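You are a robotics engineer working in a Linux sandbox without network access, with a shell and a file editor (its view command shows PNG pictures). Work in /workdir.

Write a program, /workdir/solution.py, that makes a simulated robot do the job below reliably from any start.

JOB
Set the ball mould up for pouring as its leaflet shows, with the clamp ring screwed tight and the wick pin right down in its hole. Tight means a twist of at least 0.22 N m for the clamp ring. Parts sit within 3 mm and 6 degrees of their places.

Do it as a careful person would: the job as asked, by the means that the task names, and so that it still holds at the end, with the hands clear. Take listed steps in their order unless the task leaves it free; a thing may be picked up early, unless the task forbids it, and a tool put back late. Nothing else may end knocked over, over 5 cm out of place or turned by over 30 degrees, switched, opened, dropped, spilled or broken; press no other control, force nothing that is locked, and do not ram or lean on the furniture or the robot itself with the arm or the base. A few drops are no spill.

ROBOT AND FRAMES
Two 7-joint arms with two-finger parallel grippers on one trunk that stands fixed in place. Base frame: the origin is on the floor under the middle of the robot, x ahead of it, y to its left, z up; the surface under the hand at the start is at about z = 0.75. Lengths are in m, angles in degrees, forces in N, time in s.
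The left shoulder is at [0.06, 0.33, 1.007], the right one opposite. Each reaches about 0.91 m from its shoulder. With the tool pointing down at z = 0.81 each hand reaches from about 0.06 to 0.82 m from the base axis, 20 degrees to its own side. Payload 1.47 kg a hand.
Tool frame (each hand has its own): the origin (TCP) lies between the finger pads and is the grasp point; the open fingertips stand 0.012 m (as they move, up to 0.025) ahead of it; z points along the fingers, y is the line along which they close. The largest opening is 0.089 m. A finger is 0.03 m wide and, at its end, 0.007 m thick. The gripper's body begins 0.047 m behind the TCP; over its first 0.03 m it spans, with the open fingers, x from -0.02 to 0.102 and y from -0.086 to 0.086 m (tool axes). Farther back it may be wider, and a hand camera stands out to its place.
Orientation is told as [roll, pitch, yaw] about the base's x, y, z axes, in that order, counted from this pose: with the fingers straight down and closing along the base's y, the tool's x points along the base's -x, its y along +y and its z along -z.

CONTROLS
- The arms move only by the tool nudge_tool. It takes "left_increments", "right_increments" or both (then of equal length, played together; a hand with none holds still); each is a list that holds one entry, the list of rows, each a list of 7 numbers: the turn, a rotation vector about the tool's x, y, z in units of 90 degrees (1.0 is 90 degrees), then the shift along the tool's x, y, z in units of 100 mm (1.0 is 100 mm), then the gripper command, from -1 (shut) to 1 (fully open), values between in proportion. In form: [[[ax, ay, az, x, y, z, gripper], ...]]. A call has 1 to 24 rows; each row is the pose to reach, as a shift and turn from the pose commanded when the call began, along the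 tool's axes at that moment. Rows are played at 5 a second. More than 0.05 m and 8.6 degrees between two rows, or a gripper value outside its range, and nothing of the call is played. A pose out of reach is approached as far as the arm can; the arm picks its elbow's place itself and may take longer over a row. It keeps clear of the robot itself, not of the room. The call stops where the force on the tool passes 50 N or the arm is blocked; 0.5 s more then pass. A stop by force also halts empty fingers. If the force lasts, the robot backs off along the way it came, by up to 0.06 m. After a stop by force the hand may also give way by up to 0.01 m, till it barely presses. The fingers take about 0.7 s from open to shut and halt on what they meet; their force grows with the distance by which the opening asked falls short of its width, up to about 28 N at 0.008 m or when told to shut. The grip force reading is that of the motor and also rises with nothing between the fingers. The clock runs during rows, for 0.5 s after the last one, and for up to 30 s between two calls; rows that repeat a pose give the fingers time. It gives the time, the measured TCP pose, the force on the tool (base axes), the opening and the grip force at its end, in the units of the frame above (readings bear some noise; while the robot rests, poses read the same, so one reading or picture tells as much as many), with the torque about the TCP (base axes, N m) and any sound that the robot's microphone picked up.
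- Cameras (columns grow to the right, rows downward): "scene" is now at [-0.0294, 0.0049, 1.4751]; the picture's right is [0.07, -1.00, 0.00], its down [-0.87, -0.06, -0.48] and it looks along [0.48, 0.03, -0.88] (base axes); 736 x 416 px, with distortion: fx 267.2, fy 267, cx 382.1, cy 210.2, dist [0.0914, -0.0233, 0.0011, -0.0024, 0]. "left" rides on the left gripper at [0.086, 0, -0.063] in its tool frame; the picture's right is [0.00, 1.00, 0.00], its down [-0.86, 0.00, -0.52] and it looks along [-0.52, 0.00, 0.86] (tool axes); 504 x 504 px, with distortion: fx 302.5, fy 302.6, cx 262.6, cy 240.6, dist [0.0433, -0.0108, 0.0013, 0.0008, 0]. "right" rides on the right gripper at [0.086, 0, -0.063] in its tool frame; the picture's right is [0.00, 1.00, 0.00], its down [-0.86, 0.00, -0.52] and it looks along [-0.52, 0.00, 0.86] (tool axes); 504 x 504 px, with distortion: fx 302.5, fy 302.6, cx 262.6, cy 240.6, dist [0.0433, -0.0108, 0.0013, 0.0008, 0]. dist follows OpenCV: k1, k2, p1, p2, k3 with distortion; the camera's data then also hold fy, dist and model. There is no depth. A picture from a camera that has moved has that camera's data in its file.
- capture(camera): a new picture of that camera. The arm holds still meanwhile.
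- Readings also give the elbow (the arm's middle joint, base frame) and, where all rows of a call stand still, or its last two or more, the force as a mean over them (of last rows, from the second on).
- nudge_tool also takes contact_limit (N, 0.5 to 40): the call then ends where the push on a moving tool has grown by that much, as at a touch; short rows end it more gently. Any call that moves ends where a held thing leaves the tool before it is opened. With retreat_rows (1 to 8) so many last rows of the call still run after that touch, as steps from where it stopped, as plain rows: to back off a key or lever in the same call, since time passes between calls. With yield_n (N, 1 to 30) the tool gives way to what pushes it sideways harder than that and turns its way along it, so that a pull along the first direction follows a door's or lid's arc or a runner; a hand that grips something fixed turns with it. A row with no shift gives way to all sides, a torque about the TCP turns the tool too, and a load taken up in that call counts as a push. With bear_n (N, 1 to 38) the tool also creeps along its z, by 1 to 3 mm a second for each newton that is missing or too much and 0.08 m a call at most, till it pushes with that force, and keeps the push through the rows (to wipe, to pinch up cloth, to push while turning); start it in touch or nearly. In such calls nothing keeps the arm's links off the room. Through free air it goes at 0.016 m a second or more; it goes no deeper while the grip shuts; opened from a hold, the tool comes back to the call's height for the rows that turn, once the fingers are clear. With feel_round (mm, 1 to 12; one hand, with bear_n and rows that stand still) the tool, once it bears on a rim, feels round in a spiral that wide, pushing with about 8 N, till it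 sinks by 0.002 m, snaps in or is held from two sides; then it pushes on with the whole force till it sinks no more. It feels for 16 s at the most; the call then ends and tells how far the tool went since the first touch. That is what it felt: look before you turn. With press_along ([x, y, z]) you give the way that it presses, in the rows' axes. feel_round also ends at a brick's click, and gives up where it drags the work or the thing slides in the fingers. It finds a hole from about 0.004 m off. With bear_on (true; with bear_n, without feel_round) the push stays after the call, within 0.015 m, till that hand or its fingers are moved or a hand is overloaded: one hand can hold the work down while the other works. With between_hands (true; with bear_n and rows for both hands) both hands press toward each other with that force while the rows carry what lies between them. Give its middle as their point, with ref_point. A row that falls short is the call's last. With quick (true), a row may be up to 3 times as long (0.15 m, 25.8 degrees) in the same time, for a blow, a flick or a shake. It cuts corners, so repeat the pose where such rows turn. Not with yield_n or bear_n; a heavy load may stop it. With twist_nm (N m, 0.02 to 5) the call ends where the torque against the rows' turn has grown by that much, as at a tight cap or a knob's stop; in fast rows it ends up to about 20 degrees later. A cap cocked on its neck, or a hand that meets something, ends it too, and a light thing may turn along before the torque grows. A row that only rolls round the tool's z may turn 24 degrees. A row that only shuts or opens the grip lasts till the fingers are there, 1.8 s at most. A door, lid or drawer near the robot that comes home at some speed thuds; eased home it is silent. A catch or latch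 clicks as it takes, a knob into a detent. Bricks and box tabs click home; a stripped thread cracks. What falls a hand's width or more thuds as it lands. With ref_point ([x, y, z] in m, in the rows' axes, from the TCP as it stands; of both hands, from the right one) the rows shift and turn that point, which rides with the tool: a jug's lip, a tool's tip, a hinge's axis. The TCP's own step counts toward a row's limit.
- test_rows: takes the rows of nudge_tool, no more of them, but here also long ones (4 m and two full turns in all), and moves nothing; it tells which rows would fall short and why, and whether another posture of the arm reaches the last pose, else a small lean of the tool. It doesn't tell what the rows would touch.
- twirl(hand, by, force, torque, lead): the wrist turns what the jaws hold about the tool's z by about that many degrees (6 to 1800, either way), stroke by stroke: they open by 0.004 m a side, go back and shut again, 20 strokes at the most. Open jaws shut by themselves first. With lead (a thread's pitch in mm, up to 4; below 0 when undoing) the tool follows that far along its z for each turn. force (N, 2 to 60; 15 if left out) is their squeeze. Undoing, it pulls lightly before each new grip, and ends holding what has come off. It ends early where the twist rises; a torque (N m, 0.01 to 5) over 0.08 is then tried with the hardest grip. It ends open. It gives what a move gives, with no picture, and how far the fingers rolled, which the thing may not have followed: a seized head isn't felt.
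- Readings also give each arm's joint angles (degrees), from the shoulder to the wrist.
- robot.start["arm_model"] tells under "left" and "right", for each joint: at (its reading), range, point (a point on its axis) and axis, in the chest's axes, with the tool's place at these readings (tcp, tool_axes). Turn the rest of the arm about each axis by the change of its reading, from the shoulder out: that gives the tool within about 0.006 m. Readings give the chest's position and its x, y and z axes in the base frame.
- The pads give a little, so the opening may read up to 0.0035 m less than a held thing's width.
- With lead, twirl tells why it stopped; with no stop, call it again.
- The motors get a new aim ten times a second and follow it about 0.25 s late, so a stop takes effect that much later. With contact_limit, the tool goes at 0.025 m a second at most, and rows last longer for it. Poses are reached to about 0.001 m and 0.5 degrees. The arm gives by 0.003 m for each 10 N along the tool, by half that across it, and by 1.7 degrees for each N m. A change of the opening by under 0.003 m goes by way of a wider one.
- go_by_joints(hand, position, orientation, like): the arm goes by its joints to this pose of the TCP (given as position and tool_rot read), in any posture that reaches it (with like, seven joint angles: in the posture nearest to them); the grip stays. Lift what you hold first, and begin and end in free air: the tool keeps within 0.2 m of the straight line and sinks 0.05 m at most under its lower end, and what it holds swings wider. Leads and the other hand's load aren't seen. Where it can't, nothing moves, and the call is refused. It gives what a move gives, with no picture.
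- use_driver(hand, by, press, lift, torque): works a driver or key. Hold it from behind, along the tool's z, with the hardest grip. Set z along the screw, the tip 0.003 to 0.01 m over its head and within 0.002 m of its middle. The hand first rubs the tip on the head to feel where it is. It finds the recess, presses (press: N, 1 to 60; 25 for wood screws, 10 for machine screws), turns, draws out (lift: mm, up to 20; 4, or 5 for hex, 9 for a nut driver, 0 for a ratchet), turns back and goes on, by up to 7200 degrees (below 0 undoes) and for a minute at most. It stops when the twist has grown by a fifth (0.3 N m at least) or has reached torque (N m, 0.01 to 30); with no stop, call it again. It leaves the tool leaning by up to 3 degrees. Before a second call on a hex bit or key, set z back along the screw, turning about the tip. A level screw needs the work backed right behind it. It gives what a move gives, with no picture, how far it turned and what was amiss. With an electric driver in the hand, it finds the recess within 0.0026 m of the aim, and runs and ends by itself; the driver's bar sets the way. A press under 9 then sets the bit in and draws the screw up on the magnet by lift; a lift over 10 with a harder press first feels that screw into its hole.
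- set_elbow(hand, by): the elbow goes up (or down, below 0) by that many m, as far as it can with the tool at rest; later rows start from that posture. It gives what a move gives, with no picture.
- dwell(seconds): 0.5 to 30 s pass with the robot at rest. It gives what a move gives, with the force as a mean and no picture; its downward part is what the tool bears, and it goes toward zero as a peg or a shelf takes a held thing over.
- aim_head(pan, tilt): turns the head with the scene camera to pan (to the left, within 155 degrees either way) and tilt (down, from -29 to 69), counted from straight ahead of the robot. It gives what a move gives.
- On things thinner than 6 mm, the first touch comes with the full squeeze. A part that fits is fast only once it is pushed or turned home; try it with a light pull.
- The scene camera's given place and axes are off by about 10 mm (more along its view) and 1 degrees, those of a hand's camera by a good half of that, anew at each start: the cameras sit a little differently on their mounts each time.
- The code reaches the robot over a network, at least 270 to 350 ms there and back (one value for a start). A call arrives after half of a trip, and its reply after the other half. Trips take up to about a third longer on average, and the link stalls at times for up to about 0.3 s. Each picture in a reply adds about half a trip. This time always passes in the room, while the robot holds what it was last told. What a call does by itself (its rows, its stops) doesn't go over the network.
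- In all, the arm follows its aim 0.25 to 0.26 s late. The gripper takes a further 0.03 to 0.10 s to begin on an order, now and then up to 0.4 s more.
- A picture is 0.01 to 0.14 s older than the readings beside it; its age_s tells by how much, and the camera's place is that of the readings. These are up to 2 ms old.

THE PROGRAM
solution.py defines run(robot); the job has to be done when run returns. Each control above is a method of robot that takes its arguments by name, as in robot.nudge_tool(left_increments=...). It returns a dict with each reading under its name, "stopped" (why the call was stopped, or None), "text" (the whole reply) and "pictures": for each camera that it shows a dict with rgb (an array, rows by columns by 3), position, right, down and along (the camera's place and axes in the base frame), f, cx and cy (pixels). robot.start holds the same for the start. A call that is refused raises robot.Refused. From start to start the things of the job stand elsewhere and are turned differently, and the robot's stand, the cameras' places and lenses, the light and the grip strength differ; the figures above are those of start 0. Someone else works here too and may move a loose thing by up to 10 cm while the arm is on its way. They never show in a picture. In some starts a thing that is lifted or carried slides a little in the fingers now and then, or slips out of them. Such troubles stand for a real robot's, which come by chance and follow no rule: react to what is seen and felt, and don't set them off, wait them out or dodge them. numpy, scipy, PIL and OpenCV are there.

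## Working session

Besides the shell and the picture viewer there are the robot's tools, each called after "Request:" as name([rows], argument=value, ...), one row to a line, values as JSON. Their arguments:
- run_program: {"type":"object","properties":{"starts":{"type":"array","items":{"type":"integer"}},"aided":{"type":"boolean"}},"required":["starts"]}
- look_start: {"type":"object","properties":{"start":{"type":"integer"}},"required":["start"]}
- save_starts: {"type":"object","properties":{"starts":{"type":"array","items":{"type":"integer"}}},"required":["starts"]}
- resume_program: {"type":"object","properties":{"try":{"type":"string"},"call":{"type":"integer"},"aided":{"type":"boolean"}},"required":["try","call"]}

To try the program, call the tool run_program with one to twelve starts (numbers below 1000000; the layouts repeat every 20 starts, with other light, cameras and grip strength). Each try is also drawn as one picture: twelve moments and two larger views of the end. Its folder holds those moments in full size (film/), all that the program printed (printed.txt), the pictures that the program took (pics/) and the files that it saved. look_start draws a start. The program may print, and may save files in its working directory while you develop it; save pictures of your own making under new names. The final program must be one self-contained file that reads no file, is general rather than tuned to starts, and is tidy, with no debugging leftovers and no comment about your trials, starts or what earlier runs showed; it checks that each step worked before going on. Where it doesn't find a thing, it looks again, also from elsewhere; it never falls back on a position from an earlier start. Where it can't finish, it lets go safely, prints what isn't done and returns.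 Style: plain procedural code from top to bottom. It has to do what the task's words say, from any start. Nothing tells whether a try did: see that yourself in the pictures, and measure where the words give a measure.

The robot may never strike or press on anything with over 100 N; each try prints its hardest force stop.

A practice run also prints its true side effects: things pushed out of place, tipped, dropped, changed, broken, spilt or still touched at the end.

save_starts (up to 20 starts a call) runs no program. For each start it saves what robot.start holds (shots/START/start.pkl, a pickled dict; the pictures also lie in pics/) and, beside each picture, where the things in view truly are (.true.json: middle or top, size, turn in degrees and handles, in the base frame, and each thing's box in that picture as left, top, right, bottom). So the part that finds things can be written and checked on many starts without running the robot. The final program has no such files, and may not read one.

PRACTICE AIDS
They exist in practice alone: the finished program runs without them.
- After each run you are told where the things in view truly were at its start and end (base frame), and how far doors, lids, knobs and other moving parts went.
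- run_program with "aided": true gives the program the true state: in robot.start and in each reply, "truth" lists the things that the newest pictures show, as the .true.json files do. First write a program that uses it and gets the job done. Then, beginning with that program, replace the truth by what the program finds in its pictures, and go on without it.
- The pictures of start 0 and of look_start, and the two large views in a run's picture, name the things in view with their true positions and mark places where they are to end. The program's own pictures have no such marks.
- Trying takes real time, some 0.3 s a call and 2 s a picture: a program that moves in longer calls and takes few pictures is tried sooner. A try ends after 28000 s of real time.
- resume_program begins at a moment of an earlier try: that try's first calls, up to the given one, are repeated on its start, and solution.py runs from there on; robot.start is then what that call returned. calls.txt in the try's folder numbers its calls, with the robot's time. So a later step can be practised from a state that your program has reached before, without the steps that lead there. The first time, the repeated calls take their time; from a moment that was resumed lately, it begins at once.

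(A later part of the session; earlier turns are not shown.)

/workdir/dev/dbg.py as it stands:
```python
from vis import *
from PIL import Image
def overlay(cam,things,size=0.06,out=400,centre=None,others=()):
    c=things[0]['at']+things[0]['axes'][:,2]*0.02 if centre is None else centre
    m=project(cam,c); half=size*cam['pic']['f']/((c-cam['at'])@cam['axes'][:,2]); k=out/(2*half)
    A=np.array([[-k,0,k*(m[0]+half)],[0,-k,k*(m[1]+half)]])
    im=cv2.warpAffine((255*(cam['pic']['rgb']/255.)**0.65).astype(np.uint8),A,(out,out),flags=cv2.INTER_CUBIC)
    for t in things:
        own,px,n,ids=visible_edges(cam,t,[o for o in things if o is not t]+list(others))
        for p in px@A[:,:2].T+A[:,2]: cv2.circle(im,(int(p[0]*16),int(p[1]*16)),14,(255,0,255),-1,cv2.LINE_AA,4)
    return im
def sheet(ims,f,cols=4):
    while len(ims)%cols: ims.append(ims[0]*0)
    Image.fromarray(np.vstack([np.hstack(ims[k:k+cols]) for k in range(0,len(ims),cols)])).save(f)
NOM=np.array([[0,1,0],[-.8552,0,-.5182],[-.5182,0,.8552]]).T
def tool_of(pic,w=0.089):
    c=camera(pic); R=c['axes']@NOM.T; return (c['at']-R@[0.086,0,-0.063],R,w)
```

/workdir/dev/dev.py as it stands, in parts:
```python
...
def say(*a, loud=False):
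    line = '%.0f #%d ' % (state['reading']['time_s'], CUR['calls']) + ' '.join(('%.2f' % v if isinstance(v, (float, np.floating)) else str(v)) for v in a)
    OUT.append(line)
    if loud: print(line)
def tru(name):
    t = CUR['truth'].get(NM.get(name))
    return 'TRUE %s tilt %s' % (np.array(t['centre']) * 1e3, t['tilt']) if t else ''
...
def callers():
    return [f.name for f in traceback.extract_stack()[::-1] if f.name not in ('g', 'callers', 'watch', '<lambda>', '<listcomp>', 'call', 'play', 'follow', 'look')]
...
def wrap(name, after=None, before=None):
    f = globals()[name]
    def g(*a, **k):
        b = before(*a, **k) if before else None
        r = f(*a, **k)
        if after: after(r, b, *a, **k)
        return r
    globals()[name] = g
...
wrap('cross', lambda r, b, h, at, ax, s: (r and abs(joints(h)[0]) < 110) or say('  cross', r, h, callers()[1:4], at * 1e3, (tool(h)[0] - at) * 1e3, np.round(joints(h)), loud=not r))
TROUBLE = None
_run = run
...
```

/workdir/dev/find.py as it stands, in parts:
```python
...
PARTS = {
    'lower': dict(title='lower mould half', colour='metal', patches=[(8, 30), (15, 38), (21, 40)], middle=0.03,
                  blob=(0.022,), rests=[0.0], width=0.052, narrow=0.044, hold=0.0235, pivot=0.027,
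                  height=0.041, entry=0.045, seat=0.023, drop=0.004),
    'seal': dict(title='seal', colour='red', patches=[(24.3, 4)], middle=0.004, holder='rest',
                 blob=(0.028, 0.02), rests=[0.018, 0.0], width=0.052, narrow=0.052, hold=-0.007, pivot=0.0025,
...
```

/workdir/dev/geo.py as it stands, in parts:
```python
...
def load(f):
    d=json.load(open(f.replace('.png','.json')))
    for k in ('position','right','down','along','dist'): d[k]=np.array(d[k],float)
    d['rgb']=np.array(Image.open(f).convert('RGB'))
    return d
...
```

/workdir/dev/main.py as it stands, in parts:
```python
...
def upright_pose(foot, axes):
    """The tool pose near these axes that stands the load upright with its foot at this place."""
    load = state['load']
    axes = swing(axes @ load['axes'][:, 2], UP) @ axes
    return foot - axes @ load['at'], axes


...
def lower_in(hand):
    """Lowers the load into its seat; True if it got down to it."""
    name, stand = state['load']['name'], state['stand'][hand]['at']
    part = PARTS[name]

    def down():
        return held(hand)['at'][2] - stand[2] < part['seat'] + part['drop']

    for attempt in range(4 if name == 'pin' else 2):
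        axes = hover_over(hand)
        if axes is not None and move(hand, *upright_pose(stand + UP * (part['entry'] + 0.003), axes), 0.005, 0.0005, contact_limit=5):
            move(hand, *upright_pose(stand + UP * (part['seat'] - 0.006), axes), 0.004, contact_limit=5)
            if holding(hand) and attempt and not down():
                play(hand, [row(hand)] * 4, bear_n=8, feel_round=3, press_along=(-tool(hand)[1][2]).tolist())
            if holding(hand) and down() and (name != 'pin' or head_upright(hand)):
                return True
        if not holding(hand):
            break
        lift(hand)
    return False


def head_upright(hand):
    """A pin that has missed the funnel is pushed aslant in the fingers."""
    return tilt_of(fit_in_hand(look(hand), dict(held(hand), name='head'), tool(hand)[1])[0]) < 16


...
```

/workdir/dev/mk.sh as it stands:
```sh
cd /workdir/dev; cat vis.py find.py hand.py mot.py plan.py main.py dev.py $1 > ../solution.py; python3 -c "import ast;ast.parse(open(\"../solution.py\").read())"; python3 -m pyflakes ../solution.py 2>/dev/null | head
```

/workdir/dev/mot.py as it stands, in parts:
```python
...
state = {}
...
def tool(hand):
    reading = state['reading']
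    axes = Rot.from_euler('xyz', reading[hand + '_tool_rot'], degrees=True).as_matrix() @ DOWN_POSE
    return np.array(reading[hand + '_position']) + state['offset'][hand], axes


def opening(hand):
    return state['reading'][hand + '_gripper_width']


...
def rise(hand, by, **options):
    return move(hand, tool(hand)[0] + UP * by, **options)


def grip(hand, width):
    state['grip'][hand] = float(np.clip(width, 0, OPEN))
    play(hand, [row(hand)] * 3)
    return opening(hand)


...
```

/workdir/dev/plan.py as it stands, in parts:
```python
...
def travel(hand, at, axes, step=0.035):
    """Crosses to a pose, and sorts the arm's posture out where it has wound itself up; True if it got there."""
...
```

View /workdir/runs/013_start18/film.png

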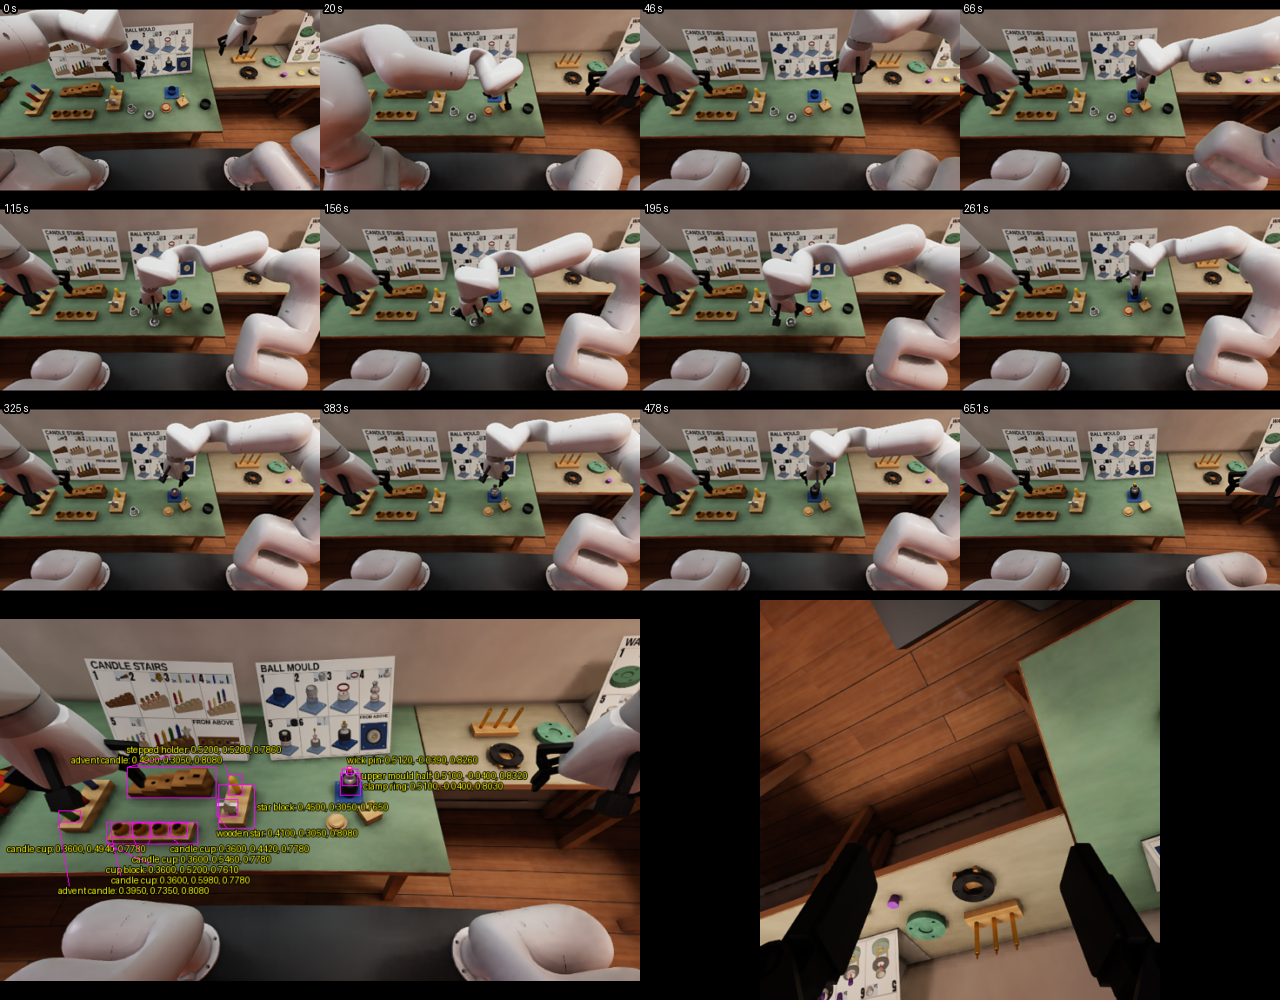

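```bash
cd /workdir/runs; grep -h -A1 "in hand head" 013_*/trace.txt | cut -c1-120; grep -h "go_by_joints\|cross " 013_*/trace.txt | cut -c1-200 | awk '{print}' | head -40; grep -h "find_on_stand" 013_*/trace.txt | awk '{print $4, $(NF-6), $(NF-7)}' | sort | tr '\n' ';'; sed -n '/PICK FAILED/,+8p' 013_start20/trace.txt | cut -c1-200; sed -n '/GRASP pin/,$p' 013_start20/trace.txt | cut -c1-200
```

```text
461 #203     in hand head c[467.   59.4 827.1] tilt 8.5 0.51
461 #203   head upright True TRUE [460.  59. 826.] tilt 1
--
463 #204     in hand head c[566.2 115.6 827.4] tilt 10.7 0.63
463 #204   head upright True TRUE [560. 110. 826.] tilt 0
--
459 #202     in hand head c[561.8 -39.1 825.7] tilt 0.3 0.44
459 #202   head upright True TRUE [560. -40. 826.] tilt 0
--
630 #272     in hand head c[519.8 -40.5 829.7] tilt 12.4 0.35
630 #272   head upright True TRUE [510. -39. 826.] tilt 1
--
587 #261     in hand head c[467.3  13.9 827.4] tilt 10.5 0.62
587 #261   head upright True TRUE [460.  10. 826.] tilt 0
--
537 #244     in hand head c[567.  -36.9 827. ] tilt 9.4 0.37
537 #244   head upright True TRUE [560. -40. 826.] tilt 0
7 #5    go_by_joints  left ['make_ready', 'take_turn'] [ 390.4  159.9 1060.1] [0.2, 0.0, 0.0] F [0.0, 0.4, -0.9] w 88.80 | None  [  48.  -22.  -17.  122.   -6.   79. -147.]
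38 #21   cross True left ['take_turn', 'calibrate_hand', 'survey'] [ 280.  400. 1080.] [-1.5 -1.2 -1.2] [-114.   76.  147.  133.  -36.  116. -115.]
38 #22    go_by_joints  right ['make_ready', 'take_turn'] [ 390.4 -161.9 1060.1] [0.1, 0.0, -0.1] F [0.3, 0.4, -0.2] w 88.60 | None  [  47.  -22.  -17.  122.   -6.   79. -147.]
143 #69    go_by_joints  left ['make_ready', 'take_turn'] [ 389.8  159.8 1060.2] [0.0, -0.1, 0.2] F [-0.4, 0.4, -1.0] w 88.80 | None  [  47.  -22.  -16.  122.   -6.   79. -146.]
7 #5    go_by_joints  left ['make_ready', 'take_turn'] [ 389.8  161.1 1060.2] [-0.1, 0.0, 0.2] F [-0.4, -0.2, 0.6] w 88.80 | None  [  48.  -22.  -17.  122.   -6.   79. -147.]
40 #22    go_by_joints  right ['make_ready', 'take_turn'] [ 390.  -161.1 1060.1] [0.1, 0.0, -0.1] F [-0.1, -0.5, -0.1] w 88.90 | None  [  47.  -22.  -17.  123.   -6.   79. -147.]
131 #61    go_by_joints  left ['make_ready', 'take_turn'] [ 390.   159.5 1060.1] [-0.1, -0.2, 0.0] F [0.4, -0.4, -1.0] w 88.80 | None  [  47.  -22.  -16.  123.   -6.   79. -147.]
6 #5    go_by_joints  left ['make_ready', 'take_turn'] [ 389.9  160.8 1059.9] [0.1, 0.1, 0.1] F [-0.5, 0.5, -0.3] w 88.90 | None  [  47.  -22.  -17.  122.   -6.   79. -147.]
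40 #22    go_by_joints  right ['make_ready', 'take_turn'] [ 390.1 -160.  1059.3] [-0.1, -0.1, -0.2] F [-0.1, 0.1, 0.3] w 88.90 | None  [  48.  -22.  -17.  123.   -6.   79. -146.]
6 #5    go_by_joints  left ['make_ready', 'take_turn'] [ 390.  161. 1060.] [0.2, 0.0, 0.0] F [-0.5, 0.3, 0.1] w 88.90 | None  [  48.  -22.  -17.  122.   -6.   79. -147.]
43 #22    go_by_joints  right ['make_ready', 'take_turn'] [ 389.6 -160.9 1060.3] [0.2, 0.0, 0.1] F [0.1, 0.2, 0.1] w 88.80 | None  [  48.  -22.  -17.  123.   -6.   79. -147.]
115 #48   cross False right ['see_load', 'hover_over', 'lower_in'] [510.3 -39.5 855. ] [-139.4  114.7   17.7] [ -13.   44.   78.  113.  -48.   66. -108.]
174 #75   cross False right ['see_load', 'hover_over', 'lower_in'] [510.3 -39.2 854.9] [-154.4   91.3   18. ] [ -19.   38.   80.  119.  -44.   62. -102.]
6 #5    go_by_joints  left ['make_ready', 'take_turn'] [ 390.1  161.1 1060.2] [0.0, 0.0, -0.1] F [0.2, 0.4, -0.5] w 88.70 | None  [  48.  -22.  -17.  122.   -6.   79. -147.]
40 #22    go_by_joints  right ['make_ready', 'take_turn'] [ 389.9 -160.8 1060. ] [-0.2, 0.1, 0.1] F [-1.2, -0.4, 0.3] w 88.80 | None  [  48.  -22.  -17.  122.   -6.   79. -147.]
306 #153   cross True right ['take_turn', 'transfer', 'assemble'] [ 280. -400. 1080.] [-1.8 -1.4 -0.7] [-120.   73.  147.  133.  -34.  112. -120.]
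306 #154    go_by_joints  left ['make_ready', 'take_turn'] [ 390.2  160.5 1059.6] [0.0, -0.3, 0.0] F [-0.1, 0.4, 0.2] w 88.70 | None  [  48.  -22.  -17.  123.   -6.   79. -147.]
6 #5    go_by_joints  left ['make_ready', 'take_turn'] [ 390.6  161.9 1060.1] [-0.1, 0.0, 0.0] F [-0.5, 0.1, 0.3] w 88.90 | None  [  47.  -22.  -16.  123.   -6.   79. -147.]
39 #22    go_by_joints  right ['make_ready', 'take_turn'] [ 390.5 -159.7 1059.7] [-0.3, 0.3, -0.1] F [-0.1, 1.2, -0.6] w 88.80 | None  [  48.  -22.  -17.  122.   -6.   79. -147.]
220 #117   cross False right ['see_load', 'hover_over', 'lower_in'] [561.5 -39.1 882.2] [-79.3  16.5  19.9] [ -25.   34.   72.  109.  -36.   64. -126.]
lower 0.75 1.1;lower 0.77 0.4;lower 0.78 0.3;lower 0.79 0.1;lower 0.79 0.7;lower 0.79 0.8;pin 0.80 0.7;pin 0.81 1.0;pin 0.82 1.1;pin 0.82 1.5;pin 0.82 1.7;pin 0.84 0.6;ring 0.66 0.1;ring 0.67 0.3;ring 0.69 0.2;ring 0.71 0.3;ring 0.73 0.4;ring 0.74 0.4;ring 0.77 0.3;ring 0.78 0.1;ring 0.78 0.3;ring 0.78 0.3;ring 0.79 0.1;ring 0.80 0.1;seal 0.57 0.6;seal 0.62 0.9;seal 0.66 1.5;seal 0.67 0.2;seal 0.67 0.7;seal 0.71 1.2;seal 0.74 0.9;upper 0.84 0.1;upper 0.87 0.0;upper 0.88 0.0;upper 0.88 0.1;upper 0.89 0.1;upper 0.89 0.1;266 #140 PICK FAILED ring
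272 #146     find_upright ring c[ 431.7 -176.9  767.5] tilt 0.0 0.91 TRUE [ 432. -177.  767.] tilt 0
283 #152     find_upright ring c[ 431.6 -177.4  767.5] tilt 0.0 0.93 TRUE [ 432. -177.  767.] tilt 0
283 #152     find_any_way ring c[ 431.6 -177.4  767.7] tilt 0.1 0.93 TRUE [ 432. -177.  767.] tilt 0
283 #152   examine [ 431.7 -176.9] ring c[ 431.6 -177.4  767.5] tilt 0.0 TRUE [ 432. -177.  767.] tilt 0
283 #152 GRASP ring left [ 0.  0. 70.] True
306 #153   cross True right ['take_turn', 'transfer', 'assemble'] [ 280. -400. 1080.] [-1.8 -1.4 -0.7] [-120.   73.  147.  133.  -34.  112. -120.]
306 #154    go_by_joints  left ['make_ready', 'take_turn'] [ 390.2  160.5 1059.6] [0.0, -0.3, 0.0] F [-0.1, 0.4, 0.2] w 88.70 | None  [  48.  -22.  -17.  123.   -6.   79. -147.]
315 #157   settle ring c[ 432.5 -176.1  767.5] tilt 0.0 0.95 TRUE [ 432. -177.  767.] tilt 0
483 #205 GRASP pin left [  0.   -1.4 -22.8] True
491 #208   settle pin c[377.8 -72.5 807. ] tilt 1.3 0.87 TRUE [377. -73. 807.] tilt 1
495 #210   settle pin c[377.7 -72.5 807. ] tilt 1.3 0.92 TRUE [377. -73. 807.] tilt 1
500 #214   settle pin c[377.8 -72.9 807. ] tilt 1.4 0.93 TRUE [377. -73. 807.] tilt 1
520 #228     find_upright pin c[379.8 -73.7 807. ] tilt 1.9 0.87 TRUE [379. -75. 807.] tilt 3
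530 #234     find_upright pin c[379.4 -73.7 807. ] tilt 2.5 0.94 TRUE [379. -75. 807.] tilt 3
530 #234     find_any_way pin c[379.4 -73.6 807.2] tilt 2.6 0.80 TRUE [379. -75. 807.] tilt 3
530 #234   examine [380.6 -74.8] pin c[379.4 -73.7 807. ] tilt 2.5 TRUE [379. -75. 807.] tilt 3
530 #234 GRASP pin left [  1.6   1.9 -17.7] True
548 #237   settle pin c[379.3 -73.6 807. ] tilt 2.4 0.93 TRUE [379. -75. 807.] tilt 3
553 #240   settle pin c[379.7 -73.9 807. ] tilt 2.6 0.95 TRUE [379. -75. 807.] tilt 3
559 #244   settle pin c[379.6 -73.8 807. ] tilt 2.6 0.94 TRUE [379. -75. 807.] tilt 3
575 #256   see pin c[479.5 -28.  919.7] tilt 0.1 was pin c[479.5 -28.  919.7] tilt 0.1 TRUE [478. -29. 920.] tilt 0
583 #260    nudge_tool  left ['move', 'lower_in'] [459.9  10.1 883.1] [-0.2, 0.0, -8.6] F [0.1, -0.1, 0.8] w 11.50 | the force on the tool changed by as much as was asked  
587 #261     in hand head c[467.3  13.9 827.4] tilt 10.5 0.62
587 #261   head upright True TRUE [460.  10. 826.] tilt 0
602 #270     find_on_stand pin c[463.8  10.4 826.3] tilt 1.7 0.82 TRUE [462.   9. 826.] tilt 3
602 #270   examine [459.9  10. ] pin c[463.8  10.4 826.3] tilt 1.7 TRUE [462.   9. 826.] tilt 3
```

```bash
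cd /workdir/runs; sed -n '213,224p' 013_start20/calls.txt | cut -c1-220; cd ../dev; cat show.py; python3 - <<'E'
import pickle
d=pickle.load(open('../runs/013_start20/log.pkl','rb'))
for L in d['log']:
    if 495<L['t']<530: print(L['t'],L['tag'],L['reading']['left_gripper_width'],L['reading']['left_position'],[ (t['centre'],t['tilt']) for t in L['truth'] if t['name']=='wick pin'])
E
```

```text
213 499.9 s nudge_tool
214 500.2 s capture
215 501.6 s nudge_tool
216 502.9 s nudge_tool
217 504.1 s nudge_tool
218 505.9 s nudge_tool
219 507.7 s nudge_tool
220 509.4 s nudge_tool
221 511.8 s nudge_tool
222 513.5 s nudge_tool
223 515.4 s nudge_tool
224 515.7 s capture
import sys,pickle
from dbg import *
d=pickle.load(open(f'../runs/{sys.argv[1]}/log.pkl','rb'))
t0,t1=map(float,sys.argv[2].split('-'))
size=int(sys.argv[3]) if len(sys.argv)>3 else 320
full=len(sys.argv)>4
ims=[]
for L in d['log']:
    if t0<=L['t']<=t1 and L['hand']!='scene':
        cam=camera(L['pic'],L['mount'])
        if L['things'] and not full:
            t=L['things'][0]
            im=overlay(cam,L['things'],0.065,size,centre=t['at']+t['axes'][:,2]*(0.05 if t['name']=='pin' else 0.01))
        else:
            im=(255*(L['pic']['rgb']/255.)**0.7).astype(np.uint8)
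            for t in L['things']:
                for p in visible_edges(cam,t)[1]: cv2.circle(im,(int(p[0]*16),int(p[1]*16)),10,(255,0,255),-1,cv2.LINE_AA,4)
            im=cv2.resize(im[::-1,::-1],(size,size),interpolation=cv2.INTER_AREA)
        cv2.putText(im,'%d %s'%(L['t'],L['tag']),(2,12),0,0.45,(255,255,0)); ims.append(im)
sheet(ims,'../v/a.png',min(len(ims),1680//size))
499.9 pick transfer 0.0334 [0.3766, -0.0737, 0.8637] [([0.377, -0.073, 0.807], 1)]
515.4 view_from view_down 0.0889 [0.3674, -0.0119, 0.9518] [([0.379, -0.075, 0.807], 3)]
517.8 view_from view_down 0.0889 [0.3689, -0.1315, 0.9501] [([0.379, -0.075, 0.807], 3)]
520.0 view_from view_down 0.0889 [0.448, -0.0725, 0.9491] [([0.379, -0.075, 0.807], 3)]
523.9 view_from examine 0.0889 [0.3639, -0.0638, 0.9252] [([0.379, -0.075, 0.807], 3)]
527.0 view_from examine 0.0889 [0.3612, -0.0818, 0.9258] [([0.379, -0.075, 0.807], 3)]
```

```bash
cd /workdir/runs/013_start20; ls pics | wc -l; ls pics | grep png | tail -150 | head -60 | tr '\n' ' '; ls; sed -n '1,3p' calls.txt
```

```text
152
000_left.png 000_right.png 000_scene.png 005_scene.png 009_left.png 011_left.png 014_left.png 016_left.png 019_left.png 022_left.png 024_left.png 031_right.png 033_right.png 036_right.png 039_right.png 041_right.png 044_right.png 046_right.png 050_right.png 052_right.png 056_right.png 066_right.png 083_right.png 085_right.png 087_right.png 091_right.png 093_right.png 095_right.png 105_right.png 121_right.png 124_right.png 126_right.png 130_right.png 132_right.png 134_right.png 142_right.png 154_right.png 157_right.png 159_right.png 162_right.png 165_right.png 170_right.png 172_right.png 174_right.png 177_right.png 179_right.png 181_right.png 187_left.png 190_left.png 193_left.png 201_left.png 217_left.png 219_left.png 221_left.png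 237_left.png 239_left.png 241_left.png 244_left.png 247_left.png 251_left.png calls.txt
film
film.png
log.pkl
pics
printed.txt
solution.py
trace.txt
1 2.4 s nudge_tool
2 4.9 s nudge_tool
3 6.3 s aim_head
```

```bash
cd /workdir/dev; python3 - <<'E'
s=open('find.py').read()
s=s.replace("hold=0.0235, pivot=0.027,\n                  height=0.041, entry=0.045, seat=0.023, drop=0.004","hold=0.014, pivot=0.026,\n                  height=0.041, entry=0.045, seat=0.023, drop=0.0115")
open('find.py','w').write(s)
s=open('main.py').read()
s=s.replace("(name != 'pin' or head_upright(hand))","(name != 'pin' or attempt == 3 or head_upright(hand))")
open('main.py','w').write(s)
s=open('dev.py').read()
s=s.replace("TROUBLE = None","wrap('holding', lambda r, b, h: r or say('  not holding', callers()[:2], opening(h) * 1e3, tool(h)[0] * 1e3, state['reading'].get('sound', ''), [k for k in state['reading'] if 'soun' in k or 'hear' in k]))\nTROUBLE = None")
open('dev.py','w').write(s)
E
cat > tr1.py <<'E'
def TROUBLE(robot):
    rng = np.random.default_rng(int(abs(robot.start['left_position'][0]) * 1e4) + SEED)
    done = set()
    real = globals()['see_load']
    def g(hand, hover, axes):
        name = state['load']['name']
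        if name in done or rng.random() > CHANCE[name]:
            done.add(name)
            return real(hand, hover, axes)
        done.add(name)
        a = rng.uniform(0, 2 * np.pi)
        r = rng.uniform(*(OFFSET[name]))
        if r > 0.04: a = rng.uniform(0.6 * np.pi, 1.4 * np.pi)
        at, ax = upright_pose(hover + r * np.array([np.cos(a), np.sin(a), 0]), axes)
        travel(hand, at, ax, 0.025)
        say('=== DROP', name, r * 1e3, tru(name), loud=True)
        w = state['grip'][hand]
        grip(hand, PARTS[name]['width'] + 0.02)
        rise(hand, 0.02)
        grip(hand, w)
        return None
    globals()['see_load'] = g
SEED = 1
CHANCE = dict(lower=0, seal=0.5, upper=0, ring=0, pin=1)
OFFSET = dict(lower=(0.005, 0.04), seal=(0.01, 0.09), upper=(0.005, 0.04), ring=(0.005, 0.04), pin=(0.02, 0.11))
E
sh mk.sh tr1.py
```

```text
(no output)
```

Request:
run_program(starts=[3,4,5,7], aided=true)

```text
start 3: the program ran to its end; ended at 856 s after 365 calls; force stops 0; side effects: none; picture: runs/014_start3/film.png
truly, at the start (base frame, m): lower mould half middle [0.306, -0.096, 0.77], turned -101.0 degrees; upper mould half middle [0.281, 0.143, 0.774], turned 160.0 degrees; mould seal middle [0.383, 0.286, 0.77], turned 76.0 degrees; wick pin middle [0.481, -0.032, 0.807], turned 88.0 degrees; clamp ring middle [0.362, 0.1, 0.767], turned -90.0 degrees; seal rest middle [0.383, 0.286, 0.761], turned 76.0 degrees; wooden star middle [0.36, 0.455, 0.808], turned -90.0 degrees; advent candle middle [0.44, 0.455, 0.808], turned 90.0 degrees; pin block middle [0.482, -0.033, 0.767], turned -92.0 degrees; star block middle [0.4, 0.455, 0.765], turned -90.0 degrees; ball mould leaflet middle [0.671, 0.073, 0.883], turned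 -94.0 degrees; candle cup middle [0.31, 0.592, 0.778], turned 90.0 degrees
truly, at the end (base frame, m): lower mould half middle [0.46, 0.11, 0.793], turned -93.0 degrees; upper mould half middle [0.46, 0.111, 0.832], turned 170.0 degrees; wick pin middle [0.46, 0.109, 0.826], turned -123.0 degrees; clamp ring middle [0.46, 0.11, 0.803], turned -111.0 degrees; wooden star middle [0.36, 0.455, 0.808], turned -90.0 degrees; advent candle middle [0.44, 0.455, 0.808], turned 90.0 degrees; star block middle [0.4, 0.455, 0.765], turned -90.0 degrees; seal rest middle [0.383, 0.286, 0.761], turned 76.0 degrees; candle cup middle [0.31, 0.592, 0.778], turned 90.0 degrees; candle cup middle [0.31, 0.644, 0.778], turned 90.0 degrees; cup block middle [0.31, 0.67, 0.761], turned -90.0 degrees; candle cup middle [0.31, 0.696, 0.778], turned 90.0 degrees; stepped holder middle [0.47, 0.67, 0.786], turned -90.0 degrees
191 #88 === DROP seal 48.28 TRUE [434. 150. 830.] tilt 0
191 #89   REL mould seal [-0.1 -0.4 11.8] 0 -> [ 4.3  9.9 83.7] 12 w 72.10 ['grip', 'hover_over', 'lower_in']
193 #90   REL mould seal [ 4.3  9.9 83.7] 12 -> [  4.1  10.1 104.5] 12 w 72.10 ['move', 'rise', 'hover_over']
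196 #91 LOWER_IN FAILED seal 40.00
211 #100   examine [460.8 110.4] seal c[427.6 158.9 759.2] tilt 8.1 TRUE [427. 158. 758.] tilt 12
232 #106 GRASP seal right [ -0.   -8.1 -40.8] False
257 #121 PICK FAILED seal
268 #127   examine [460.8 110.4] NONE TRUE [439. 168. 776.] tilt 90
295 #134   cross False right ['take_turn', 'examine', 'search'] [ 280. -400. 1080.] [ 4.4 -0.8  1.1] [  11.  -51.  -16.  136.  -13.   94. -156.]
306 #141   examine [447.5 187. ] seal c[438.4 167.3 776.6] tilt 89.9 TRUE [439. 168. 776.] tilt 90
306 #141 GRASP seal left [ 0.   6.1 63.4] False
344 #154 SET DOWN seal c[481.4 229.3 769.1] tilt 40.9 TRUE [481. 229. 768.] tilt 140 [0.0, 55.1, 56.6]
369 #169   examine [486.2 235.5] seal c[486.2 235.5 752.5] tilt 0.0 TRUE [486. 236. 752.] tilt 180
421 #192   see seal c[459.5 109.6 832.4] tilt 2.5 was seal c[459.6 109.4 830.3] tilt 0.1 TRUE [460. 110. 832.] tilt 178
723 #303 === DROP pin 64.42 TRUE [401.  82. 919.] tilt 1
723 #304   REL wick pin [ 0.3  0.2 57.2] 1 -> [  2.2   0.8 216.1] 95 w 31.80 ['grip', 'hover_over', 'lower_in']
725 #305   REL wick pin [  2.2   0.8 216.1] 95 -> [  1.5   0.9 236.2] 95 w 31.80 ['move', 'rise', 'hover_over']
728 #306 LOWER_IN FAILED pin 0.10
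752 #321   examine [356.1  89.3] pin c[397.3  82.4 758.1] tilt 90.6 TRUE [398.  82. 760.] tilt 95
752 #321 GRASP pin left [ 0.  -6.6 -8.6] True
809 #342   see pin c[401.2 112.4 920. ] tilt 4.3 was pin c[400.3 109.5 919.9] tilt 0.2 TRUE [401. 112. 919.] tilt 4
The mould is set up.

start 4: the program ran to its end; ended at 911 s after 349 calls; force stops 0; side effects: none; picture: runs/014_start4/film.png
truly, at the start (base frame, m): lower mould half middle [0.326, 0.282, 0.77], turned 159.0 degrees; upper mould half middle [0.54, 0.261, 0.774], turned 3.0 degrees; mould seal middle [0.332, 0.184, 0.77], turned 83.0 degrees; wick pin middle [0.521, 0.004, 0.807], turned 94.0 degrees; clamp ring middle [0.405, -0.023, 0.767], turned -126.0 degrees; advent candle middle [0.44, 0.455, 0.808], turned 90.0 degrees; wooden star middle [0.36, 0.455, 0.808], turned -90.0 degrees; star block middle [0.4, 0.455, 0.765], turned -90.0 degrees; stepped holder middle [0.47, 0.67, 0.786], turned -90.0 degrees; candle cup middle [0.31, 0.592, 0.778], turned 90.0 degrees; pin block middle [0.521, 0.003, 0.767], turned -86.0 degrees; candle cup middle [0.31, 0.644, 0.778], turned 90.0 degrees; cup block middle [0.31, 0.67, 0.761], turned -90.0 degrees; candle stairs leaflet middle [0.688, 0.67, 0.883], turned -90.0 degrees; ball mould leaflet middle [0.692, 0.189, 0.883], turned -90.0 degrees; seal rest middle [0.332, 0.184, 0.761], turned 83.0 degrees
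truly, at the end (base frame, m): upper mould half middle [0.46, 0.11, 0.832], turned -15.0 degrees; wick pin middle [0.459, 0.109, 0.826], turned -118.0 degrees; clamp ring middle [0.46, 0.11, 0.803], turned -169.0 degrees; wooden star middle [0.36, 0.455, 0.808], turned -90.0 degrees; advent candle middle [0.44, 0.455, 0.808], turned 90.0 degrees; star block middle [0.4, 0.455, 0.765], turned -90.0 degrees; candle cup middle [0.31, 0.592, 0.778], turned 90.0 degrees; seal rest middle [0.331, 0.185, 0.761], turned 83.0 degrees; candle cup middle [0.31, 0.644, 0.778], turned 90.0 degrees; cup block middle [0.31, 0.67, 0.761], turned -90.0 degrees; candle cup middle [0.31, 0.696, 0.778], turned 90.0 degrees; stepped holder middle [0.47, 0.67, 0.786], turned -90.0 degrees
308 #146 PICK FAILED ring
325 #158   examine [445.6  15.1] ring c[445.5  14.8 767.5] tilt 0.0 TRUE [446.  16. 767.] tilt 0
563 #229 === DROP pin 59.87 TRUE [418. 152. 918.] tilt 0
563 #230   REL wick pin [-0.2 -0.1 57.1] 0 -> [-22.2 -13.1 214.2] 92 w 31.60 ['grip', 'hover_over', 'lower_in']
564 #231   REL wick pin [-22.2 -13.1 214.2] 92 -> [-23.9 -10.7 231.1] 101 w 31.60 ['move', 'rise', 'hover_over']
568 #232 LOWER_IN FAILED pin 0.10
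583 #241   examine [460.4 110.7] NONE TRUE [441. 143. 765.] tilt 101
623 #248   cross False left ['view_from', 'examine', 'search'] [383.5 131.3 925. ] [-1.6  1.4 -4. ] [  19.  -15.   12.  140.    4.   55. -173.]
630 #253   examine [402.1 124.1] pin c[440.9 141.7 765.2] tilt 99.3 TRUE [441. 143. 765.] tilt 101
630 #253 GRASP pin right [  0.  -15.3  22.8] True
677 #265 PICK FAILED pin
686 #271   examine [460.4 110.7] NONE TRUE [441. 143. 765.] tilt 101
731 #283   examine [403.6 126. ] pin c[441.7 143.  765.7] tilt 100.5 TRUE [441. 143. 765.] tilt 101
731 #283 GRASP pin left [-29.6  -5.3  20. ] True
757 #284   cross False right ['take_turn', 'transfer', 'assemble'] [ 280. -400. 1080.] [-3.5 -2.1 -0.1] [  48.  -66.  -31.  134.  -29.  106. -130.]
777 #295 PICK FAILED pin
787 #301   examine [460.4 110.7] NONE TRUE [441. 143. 765.] tilt 101
824 #313   examine [404.6 127.3] pin c[441.2 141.7 764.6] tilt 100.6 TRUE [441. 143. 765.] tilt 101
824 #313 GRASP pin left [  0.  -28.6  23. ] True
887 #339   REL wick pin [-38.1   0.7  39.8] 2 -> [-49.5   0.8  46.8] 3 w 0.00 ['move', 'lower_in', 'transfer']
887 #339    nudge_tool  left ['move', 'lower_in'] [469.1 136.1 887.7] [0.1, 71.7, 71.3] F [-0.1, 0.0, -0.7] w 0.00 | the held thing left the tool  
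889 #339 LOWER_IN FAILED pin 0.00
The mould is set up.

start 5: the program ran to its end; ended at 2115 s after 729 calls; force stops 0; side effects: none; picture: runs/014_start5/film.png
truly, at the start (base frame, m): lower mould half middle [0.431, 0.151, 0.77], turned -128.0 degrees; upper mould half middle [0.425, -0.277, 0.774], turned -106.0 degrees; mould seal middle [0.559, 0.111, 0.77], turned 106.0 degrees; wick pin middle [0.548, -0.139, 0.807], turned 94.0 degrees; clamp ring middle [0.361, -0.016, 0.767], turned 108.0 degrees; pin block middle [0.548, -0.14, 0.767], turned -86.0 degrees; wooden star middle [0.46, 0.305, 0.808], turned -90.0 degrees; advent candle middle [0.54, 0.305, 0.808], turned 90.0 degrees; star block middle [0.5, 0.305, 0.765], turned -90.0 degrees; seal rest middle [0.559, 0.111, 0.761], turned 106.0 degrees; candle cup middle [0.41, 0.442, 0.778], turned 90.0 degrees
truly, at the end (base frame, m): upper mould half middle [0.56, -0.039, 0.832], turned -86.0 degrees; wick pin middle [0.479, -0.04, 0.758], turned 111.0 degrees; clamp ring middle [0.56, -0.04, 0.803], turned 37.0 degrees; candle cup middle [0.41, 0.442, 0.778], turned 90.0 degrees; wooden star middle [0.46, 0.305, 0.808], turned -90.0 degrees; candle cup middle [0.41, 0.494, 0.778], turned 90.0 degrees; candle cup middle [0.41, 0.546, 0.778], turned 90.0 degrees; cup block middle [0.41, 0.52, 0.761], turned -90.0 degrees; candle cup middle [0.41, 0.598, 0.778], turned 90.0 degrees; advent candle middle [0.54, 0.305, 0.808], turned 90.0 degrees; star block middle [0.5, 0.305, 0.765], turned -90.0 degrees; stepped holder middle [0.57, 0.52, 0.786], turned -90.0 degrees
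0.2 760.9] tilt 83.7 TRUE [479. -40. 758.] tilt 82
1369 #485 GRASP pin right [  30.5   11.5 -163.5] True
1399 #494 PICK FAILED pin
1414 #501   examine [560.3 -39.7] pin c[478.8 -40.2 761.3] tilt 84.0 TRUE [479. -40. 758.] tilt 82
1414 #501 GRASP pin left [  30.5   11.2 -163.6] True
1460 #516 PICK FAILED pin
1476 #523   examine [560.3 -39.7] pin c[478.  -39.7 758.9] tilt 80.2 TRUE [479. -40. 758.] tilt 82
1476 #523 GRASP pin left [   0.   -20.2 -165.6] True
1506 #529 PICK FAILED pin
1521 #536   examine [560.3 -39.7] pin c[478.1 -39.7 759.2] tilt 80.4 TRUE [479. -40. 758.] tilt 82
1521 #536 GRASP pin right [ -30.7   14.8 -168.7] True
1562 #548 PICK FAILED pin
1577 #555   examine [560.3 -39.7] pin c[479.3 -40.1 761.2] tilt 83.3 TRUE [479. -40. 758.] tilt 82
1577 #555 GRASP pin right [   0.   -23.3 -166.7] True
1605 #562 PICK FAILED pin
1619 #569   examine [560.3 -39.7] pin c[479.6 -40.8 758.8] tilt 80.6 TRUE [479. -40. 758.] tilt 82
1619 #569 GRASP pin left [ -30.6   14.6 -168.8] True
1660 #581 PICK FAILED pin
1676 #588   examine [560.3 -39.7] pin c[478.2 -39.5 759. ] tilt 80.4 TRUE [479. -40. 758.] tilt 82
1676 #588 GRASP pin right [  20.5   15.2 -163.5] True
1715 #600 PICK FAILED pin
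1730 #607   examine [560.3 -39.7] pin c[479.8 -40.6 758.8] tilt 80.4 TRUE [479. -40. 758.] tilt 82
1730 #607 GRASP pin left [  20.5   15.2 -163.6] True
1775 #622 PICK FAILED pin
1790 #629   examine [560.3 -39.7] pin c[478.2 -39.6 758.7] tilt 80.3 TRUE [479. -40. 758.] tilt 82
1790 #629 GRASP pin left [   0.   -20.3 -165.6] True
1819 #636 PICK FAILED pin
1834 #643   examine [560.3 -39.7] pin c[478.1 -39.5 758.7] tilt 80.5 TRUE [479. -40. 758.] tilt 82
1834 #643 GRASP pin right [   0.   -20.5 -165.6] True
1877 #653 PICK FAILED pin
1892 #660   examine [560.3 -39.7] pin c[479.2 -40.1 761. ] tilt 83.7 TRUE [479. -40. 758.] tilt 82
1892 #660 GRASP pin right [ -30.5   11.4 -169.7] True
1929 #669 PICK FAILED pin
1944 #676   examine [560.3 -39.7] pin c[479.5 -40.8 759.5] tilt 80.9 TRUE [479. -40. 758.] tilt 82
1944 #676 GRASP pin left [ -30.6   14.3 -168.9] True
1988 #688 PICK FAILED pin
2003 #695   examine [560.3 -39.7] pin c[478.3 -39.6 759.1] tilt 80.6 TRUE [479. -40. 758.] tilt 82
2003 #695 GRASP pin right [  20.4   15.  -163.5] True
2047 #707 PICK FAILED pin
2061 #714   examine [560.3 -39.7] pin c[479.7 -40.8 758.8] tilt 80.7 TRUE [479. -40. 758.] tilt 82
2061 #714 GRASP pin left [  20.4   15.  -163.7] True
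2106 #726 PICK FAILED pin
Stopped: too many attempts.
Not fitted: wick pin

start 7: the program ran to its end; ended at 769 s after 362 calls; force stops 0; side effects: none; picture: runs/014_start7/film.png
truly, at the start (base frame, m): lower mould half middle [0.357, -0.022, 0.77], turned -19.0 degrees; upper mould half middle [0.414, 0.114, 0.774], turned 173.0 degrees; mould seal middle [0.504, 0.076, 0.77], turned 96.0 degrees; wick pin middle [0.501, -0.189, 0.807], turned 84.0 degrees; clamp ring middle [0.334, -0.203, 0.767], turned 21.0 degrees; pin block middle [0.502, -0.19, 0.767], turned -96.0 degrees; wooden star middle [0.41, 0.305, 0.808], turned -90.0 degrees; seal rest middle [0.504, 0.076, 0.761], turned 96.0 degrees; advent candle middle [0.49, 0.305, 0.808], turned 90.0 degrees; star block middle [0.45, 0.305, 0.765], turned -90.0 degrees; dish ring middle [0.66, -0.57, 0.768], turned -70.0 degrees; ring rest middle [0.66, -0.57, 0.757], turned -90.0 degrees; ball mould leaflet middle [0.726, 0.036, 0.883], turned -88.0 degrees
truly, at the end (base frame, m): lower mould half middle [0.51, -0.04, 0.793], turned -38.0 degrees; upper mould half middle [0.51, -0.04, 0.832], turned 158.0 degrees; mould seal middle [0.51, -0.04, 0.805], turned -74.0 degrees; wick pin middle [0.509, -0.041, 0.826], turned -80.0 degrees; clamp ring middle [0.51, -0.04, 0.803], turned 16.0 degrees; wooden star middle [0.41, 0.305, 0.808], turned -90.0 degrees; candle cup middle [0.36, 0.442, 0.778], turned 90.0 degrees; candle cup middle [0.36, 0.494, 0.778], turned 90.0 degrees; candle cup middle [0.36, 0.546, 0.778], turned 90.0 degrees; cup block middle [0.36, 0.52, 0.761], turned -90.0 degrees; advent candle middle [0.49, 0.305, 0.808], turned 90.0 degrees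; candle cup middle [0.36, 0.598, 0.778], turned 90.0 degrees; star block middle [0.45, 0.305, 0.765], turned -90.0 degrees; stepped holder middle [0.52, 0.52, 0.786], turned -90.0 degrees; pin block middle [0.502, -0.19, 0.767], turned -96.0 degrees; advent candle middle [0.395, 0.735, 0.808], turned 90.0 degrees
43 #25   cross False right ['view_from', 'view_down', 'calibrate_hand'] [ 560.8 -171.2 1029.7] [-1.2  5.1 -2.9] [  40.   15.  -27.   89.    8.   83. -167.]
171 #90 === DROP seal 59.06 TRUE [482. -92. 830.] tilt 0
171 #91   REL mould seal [ 0.5 -0.2 12.3] 0 -> [ 4.7  3.9 84.4] 12 w 71.70 ['grip', 'hover_over', 'lower_in']
172 #92   REL mould seal [ 4.7  3.9 84.4] 12 -> [  4.3   4.1 105. ] 12 w 71.70 ['move', 'rise', 'hover_over']
175 #93 LOWER_IN FAILED seal 39.50
190 #102   examine [510.  -39.2] seal c[476.6 -87.6 758.5] tilt 11.9 TRUE [477. -88. 758.] tilt 12
212 #108 GRASP seal right [   0.    11.9 -116.2] False
240 #122 SET DOWN seal c[391.5 -17.7 754.6] tilt 0.1 TRUE [391. -18. 754.] tilt 1 [0.0, 0.1, 13.1]
263 #137   examine [391.5 -19. ] seal c[391.4 -19.  752.5] tilt 0.0 TRUE [391. -19. 752.] tilt 0
334 #174   examine [391.7 -19.2] seal c[391.5 -19.4 752.5] tilt 0.0 TRUE [391. -20. 752.] tilt 0
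428 #224   REL upper mould half [ 0.7 -0.5 30.2] 0 -> [ 1.2  0.9 36.8] 2 w 29.80 ['cross', 'travel', 'see_load']
432 #225   see upper c[507.9 -38.3 847.6] tilt 1.9 was upper c[508.9 -39.1 853. ] tilt 0.1 TRUE [508. -39. 846.] tilt 2
645 #303 === DROP pin 101.74 TRUE [429.  22. 921.] tilt 1
645 #304   REL wick pin [ 0.1  0.3 57.3] 1 -> [ 16.7 -19.6 224.4] 87 w 31.40 ['grip', 'hover_over', 'lower_in']
647 #305   REL wick pin [ 16.7 -19.6 224.4] 87 -> [ 15.7 -21.6 244. ] 87 w 31.40 ['move', 'rise', 'hover_over']
650 #306 LOWER_IN FAILED pin 0.00
673 #321   examine [380.7 -24.9] pin c[413.5  -0.1 754.4] tilt 87.7 TRUE [414.   0. 754.] tilt 87
The mould is set up.
```

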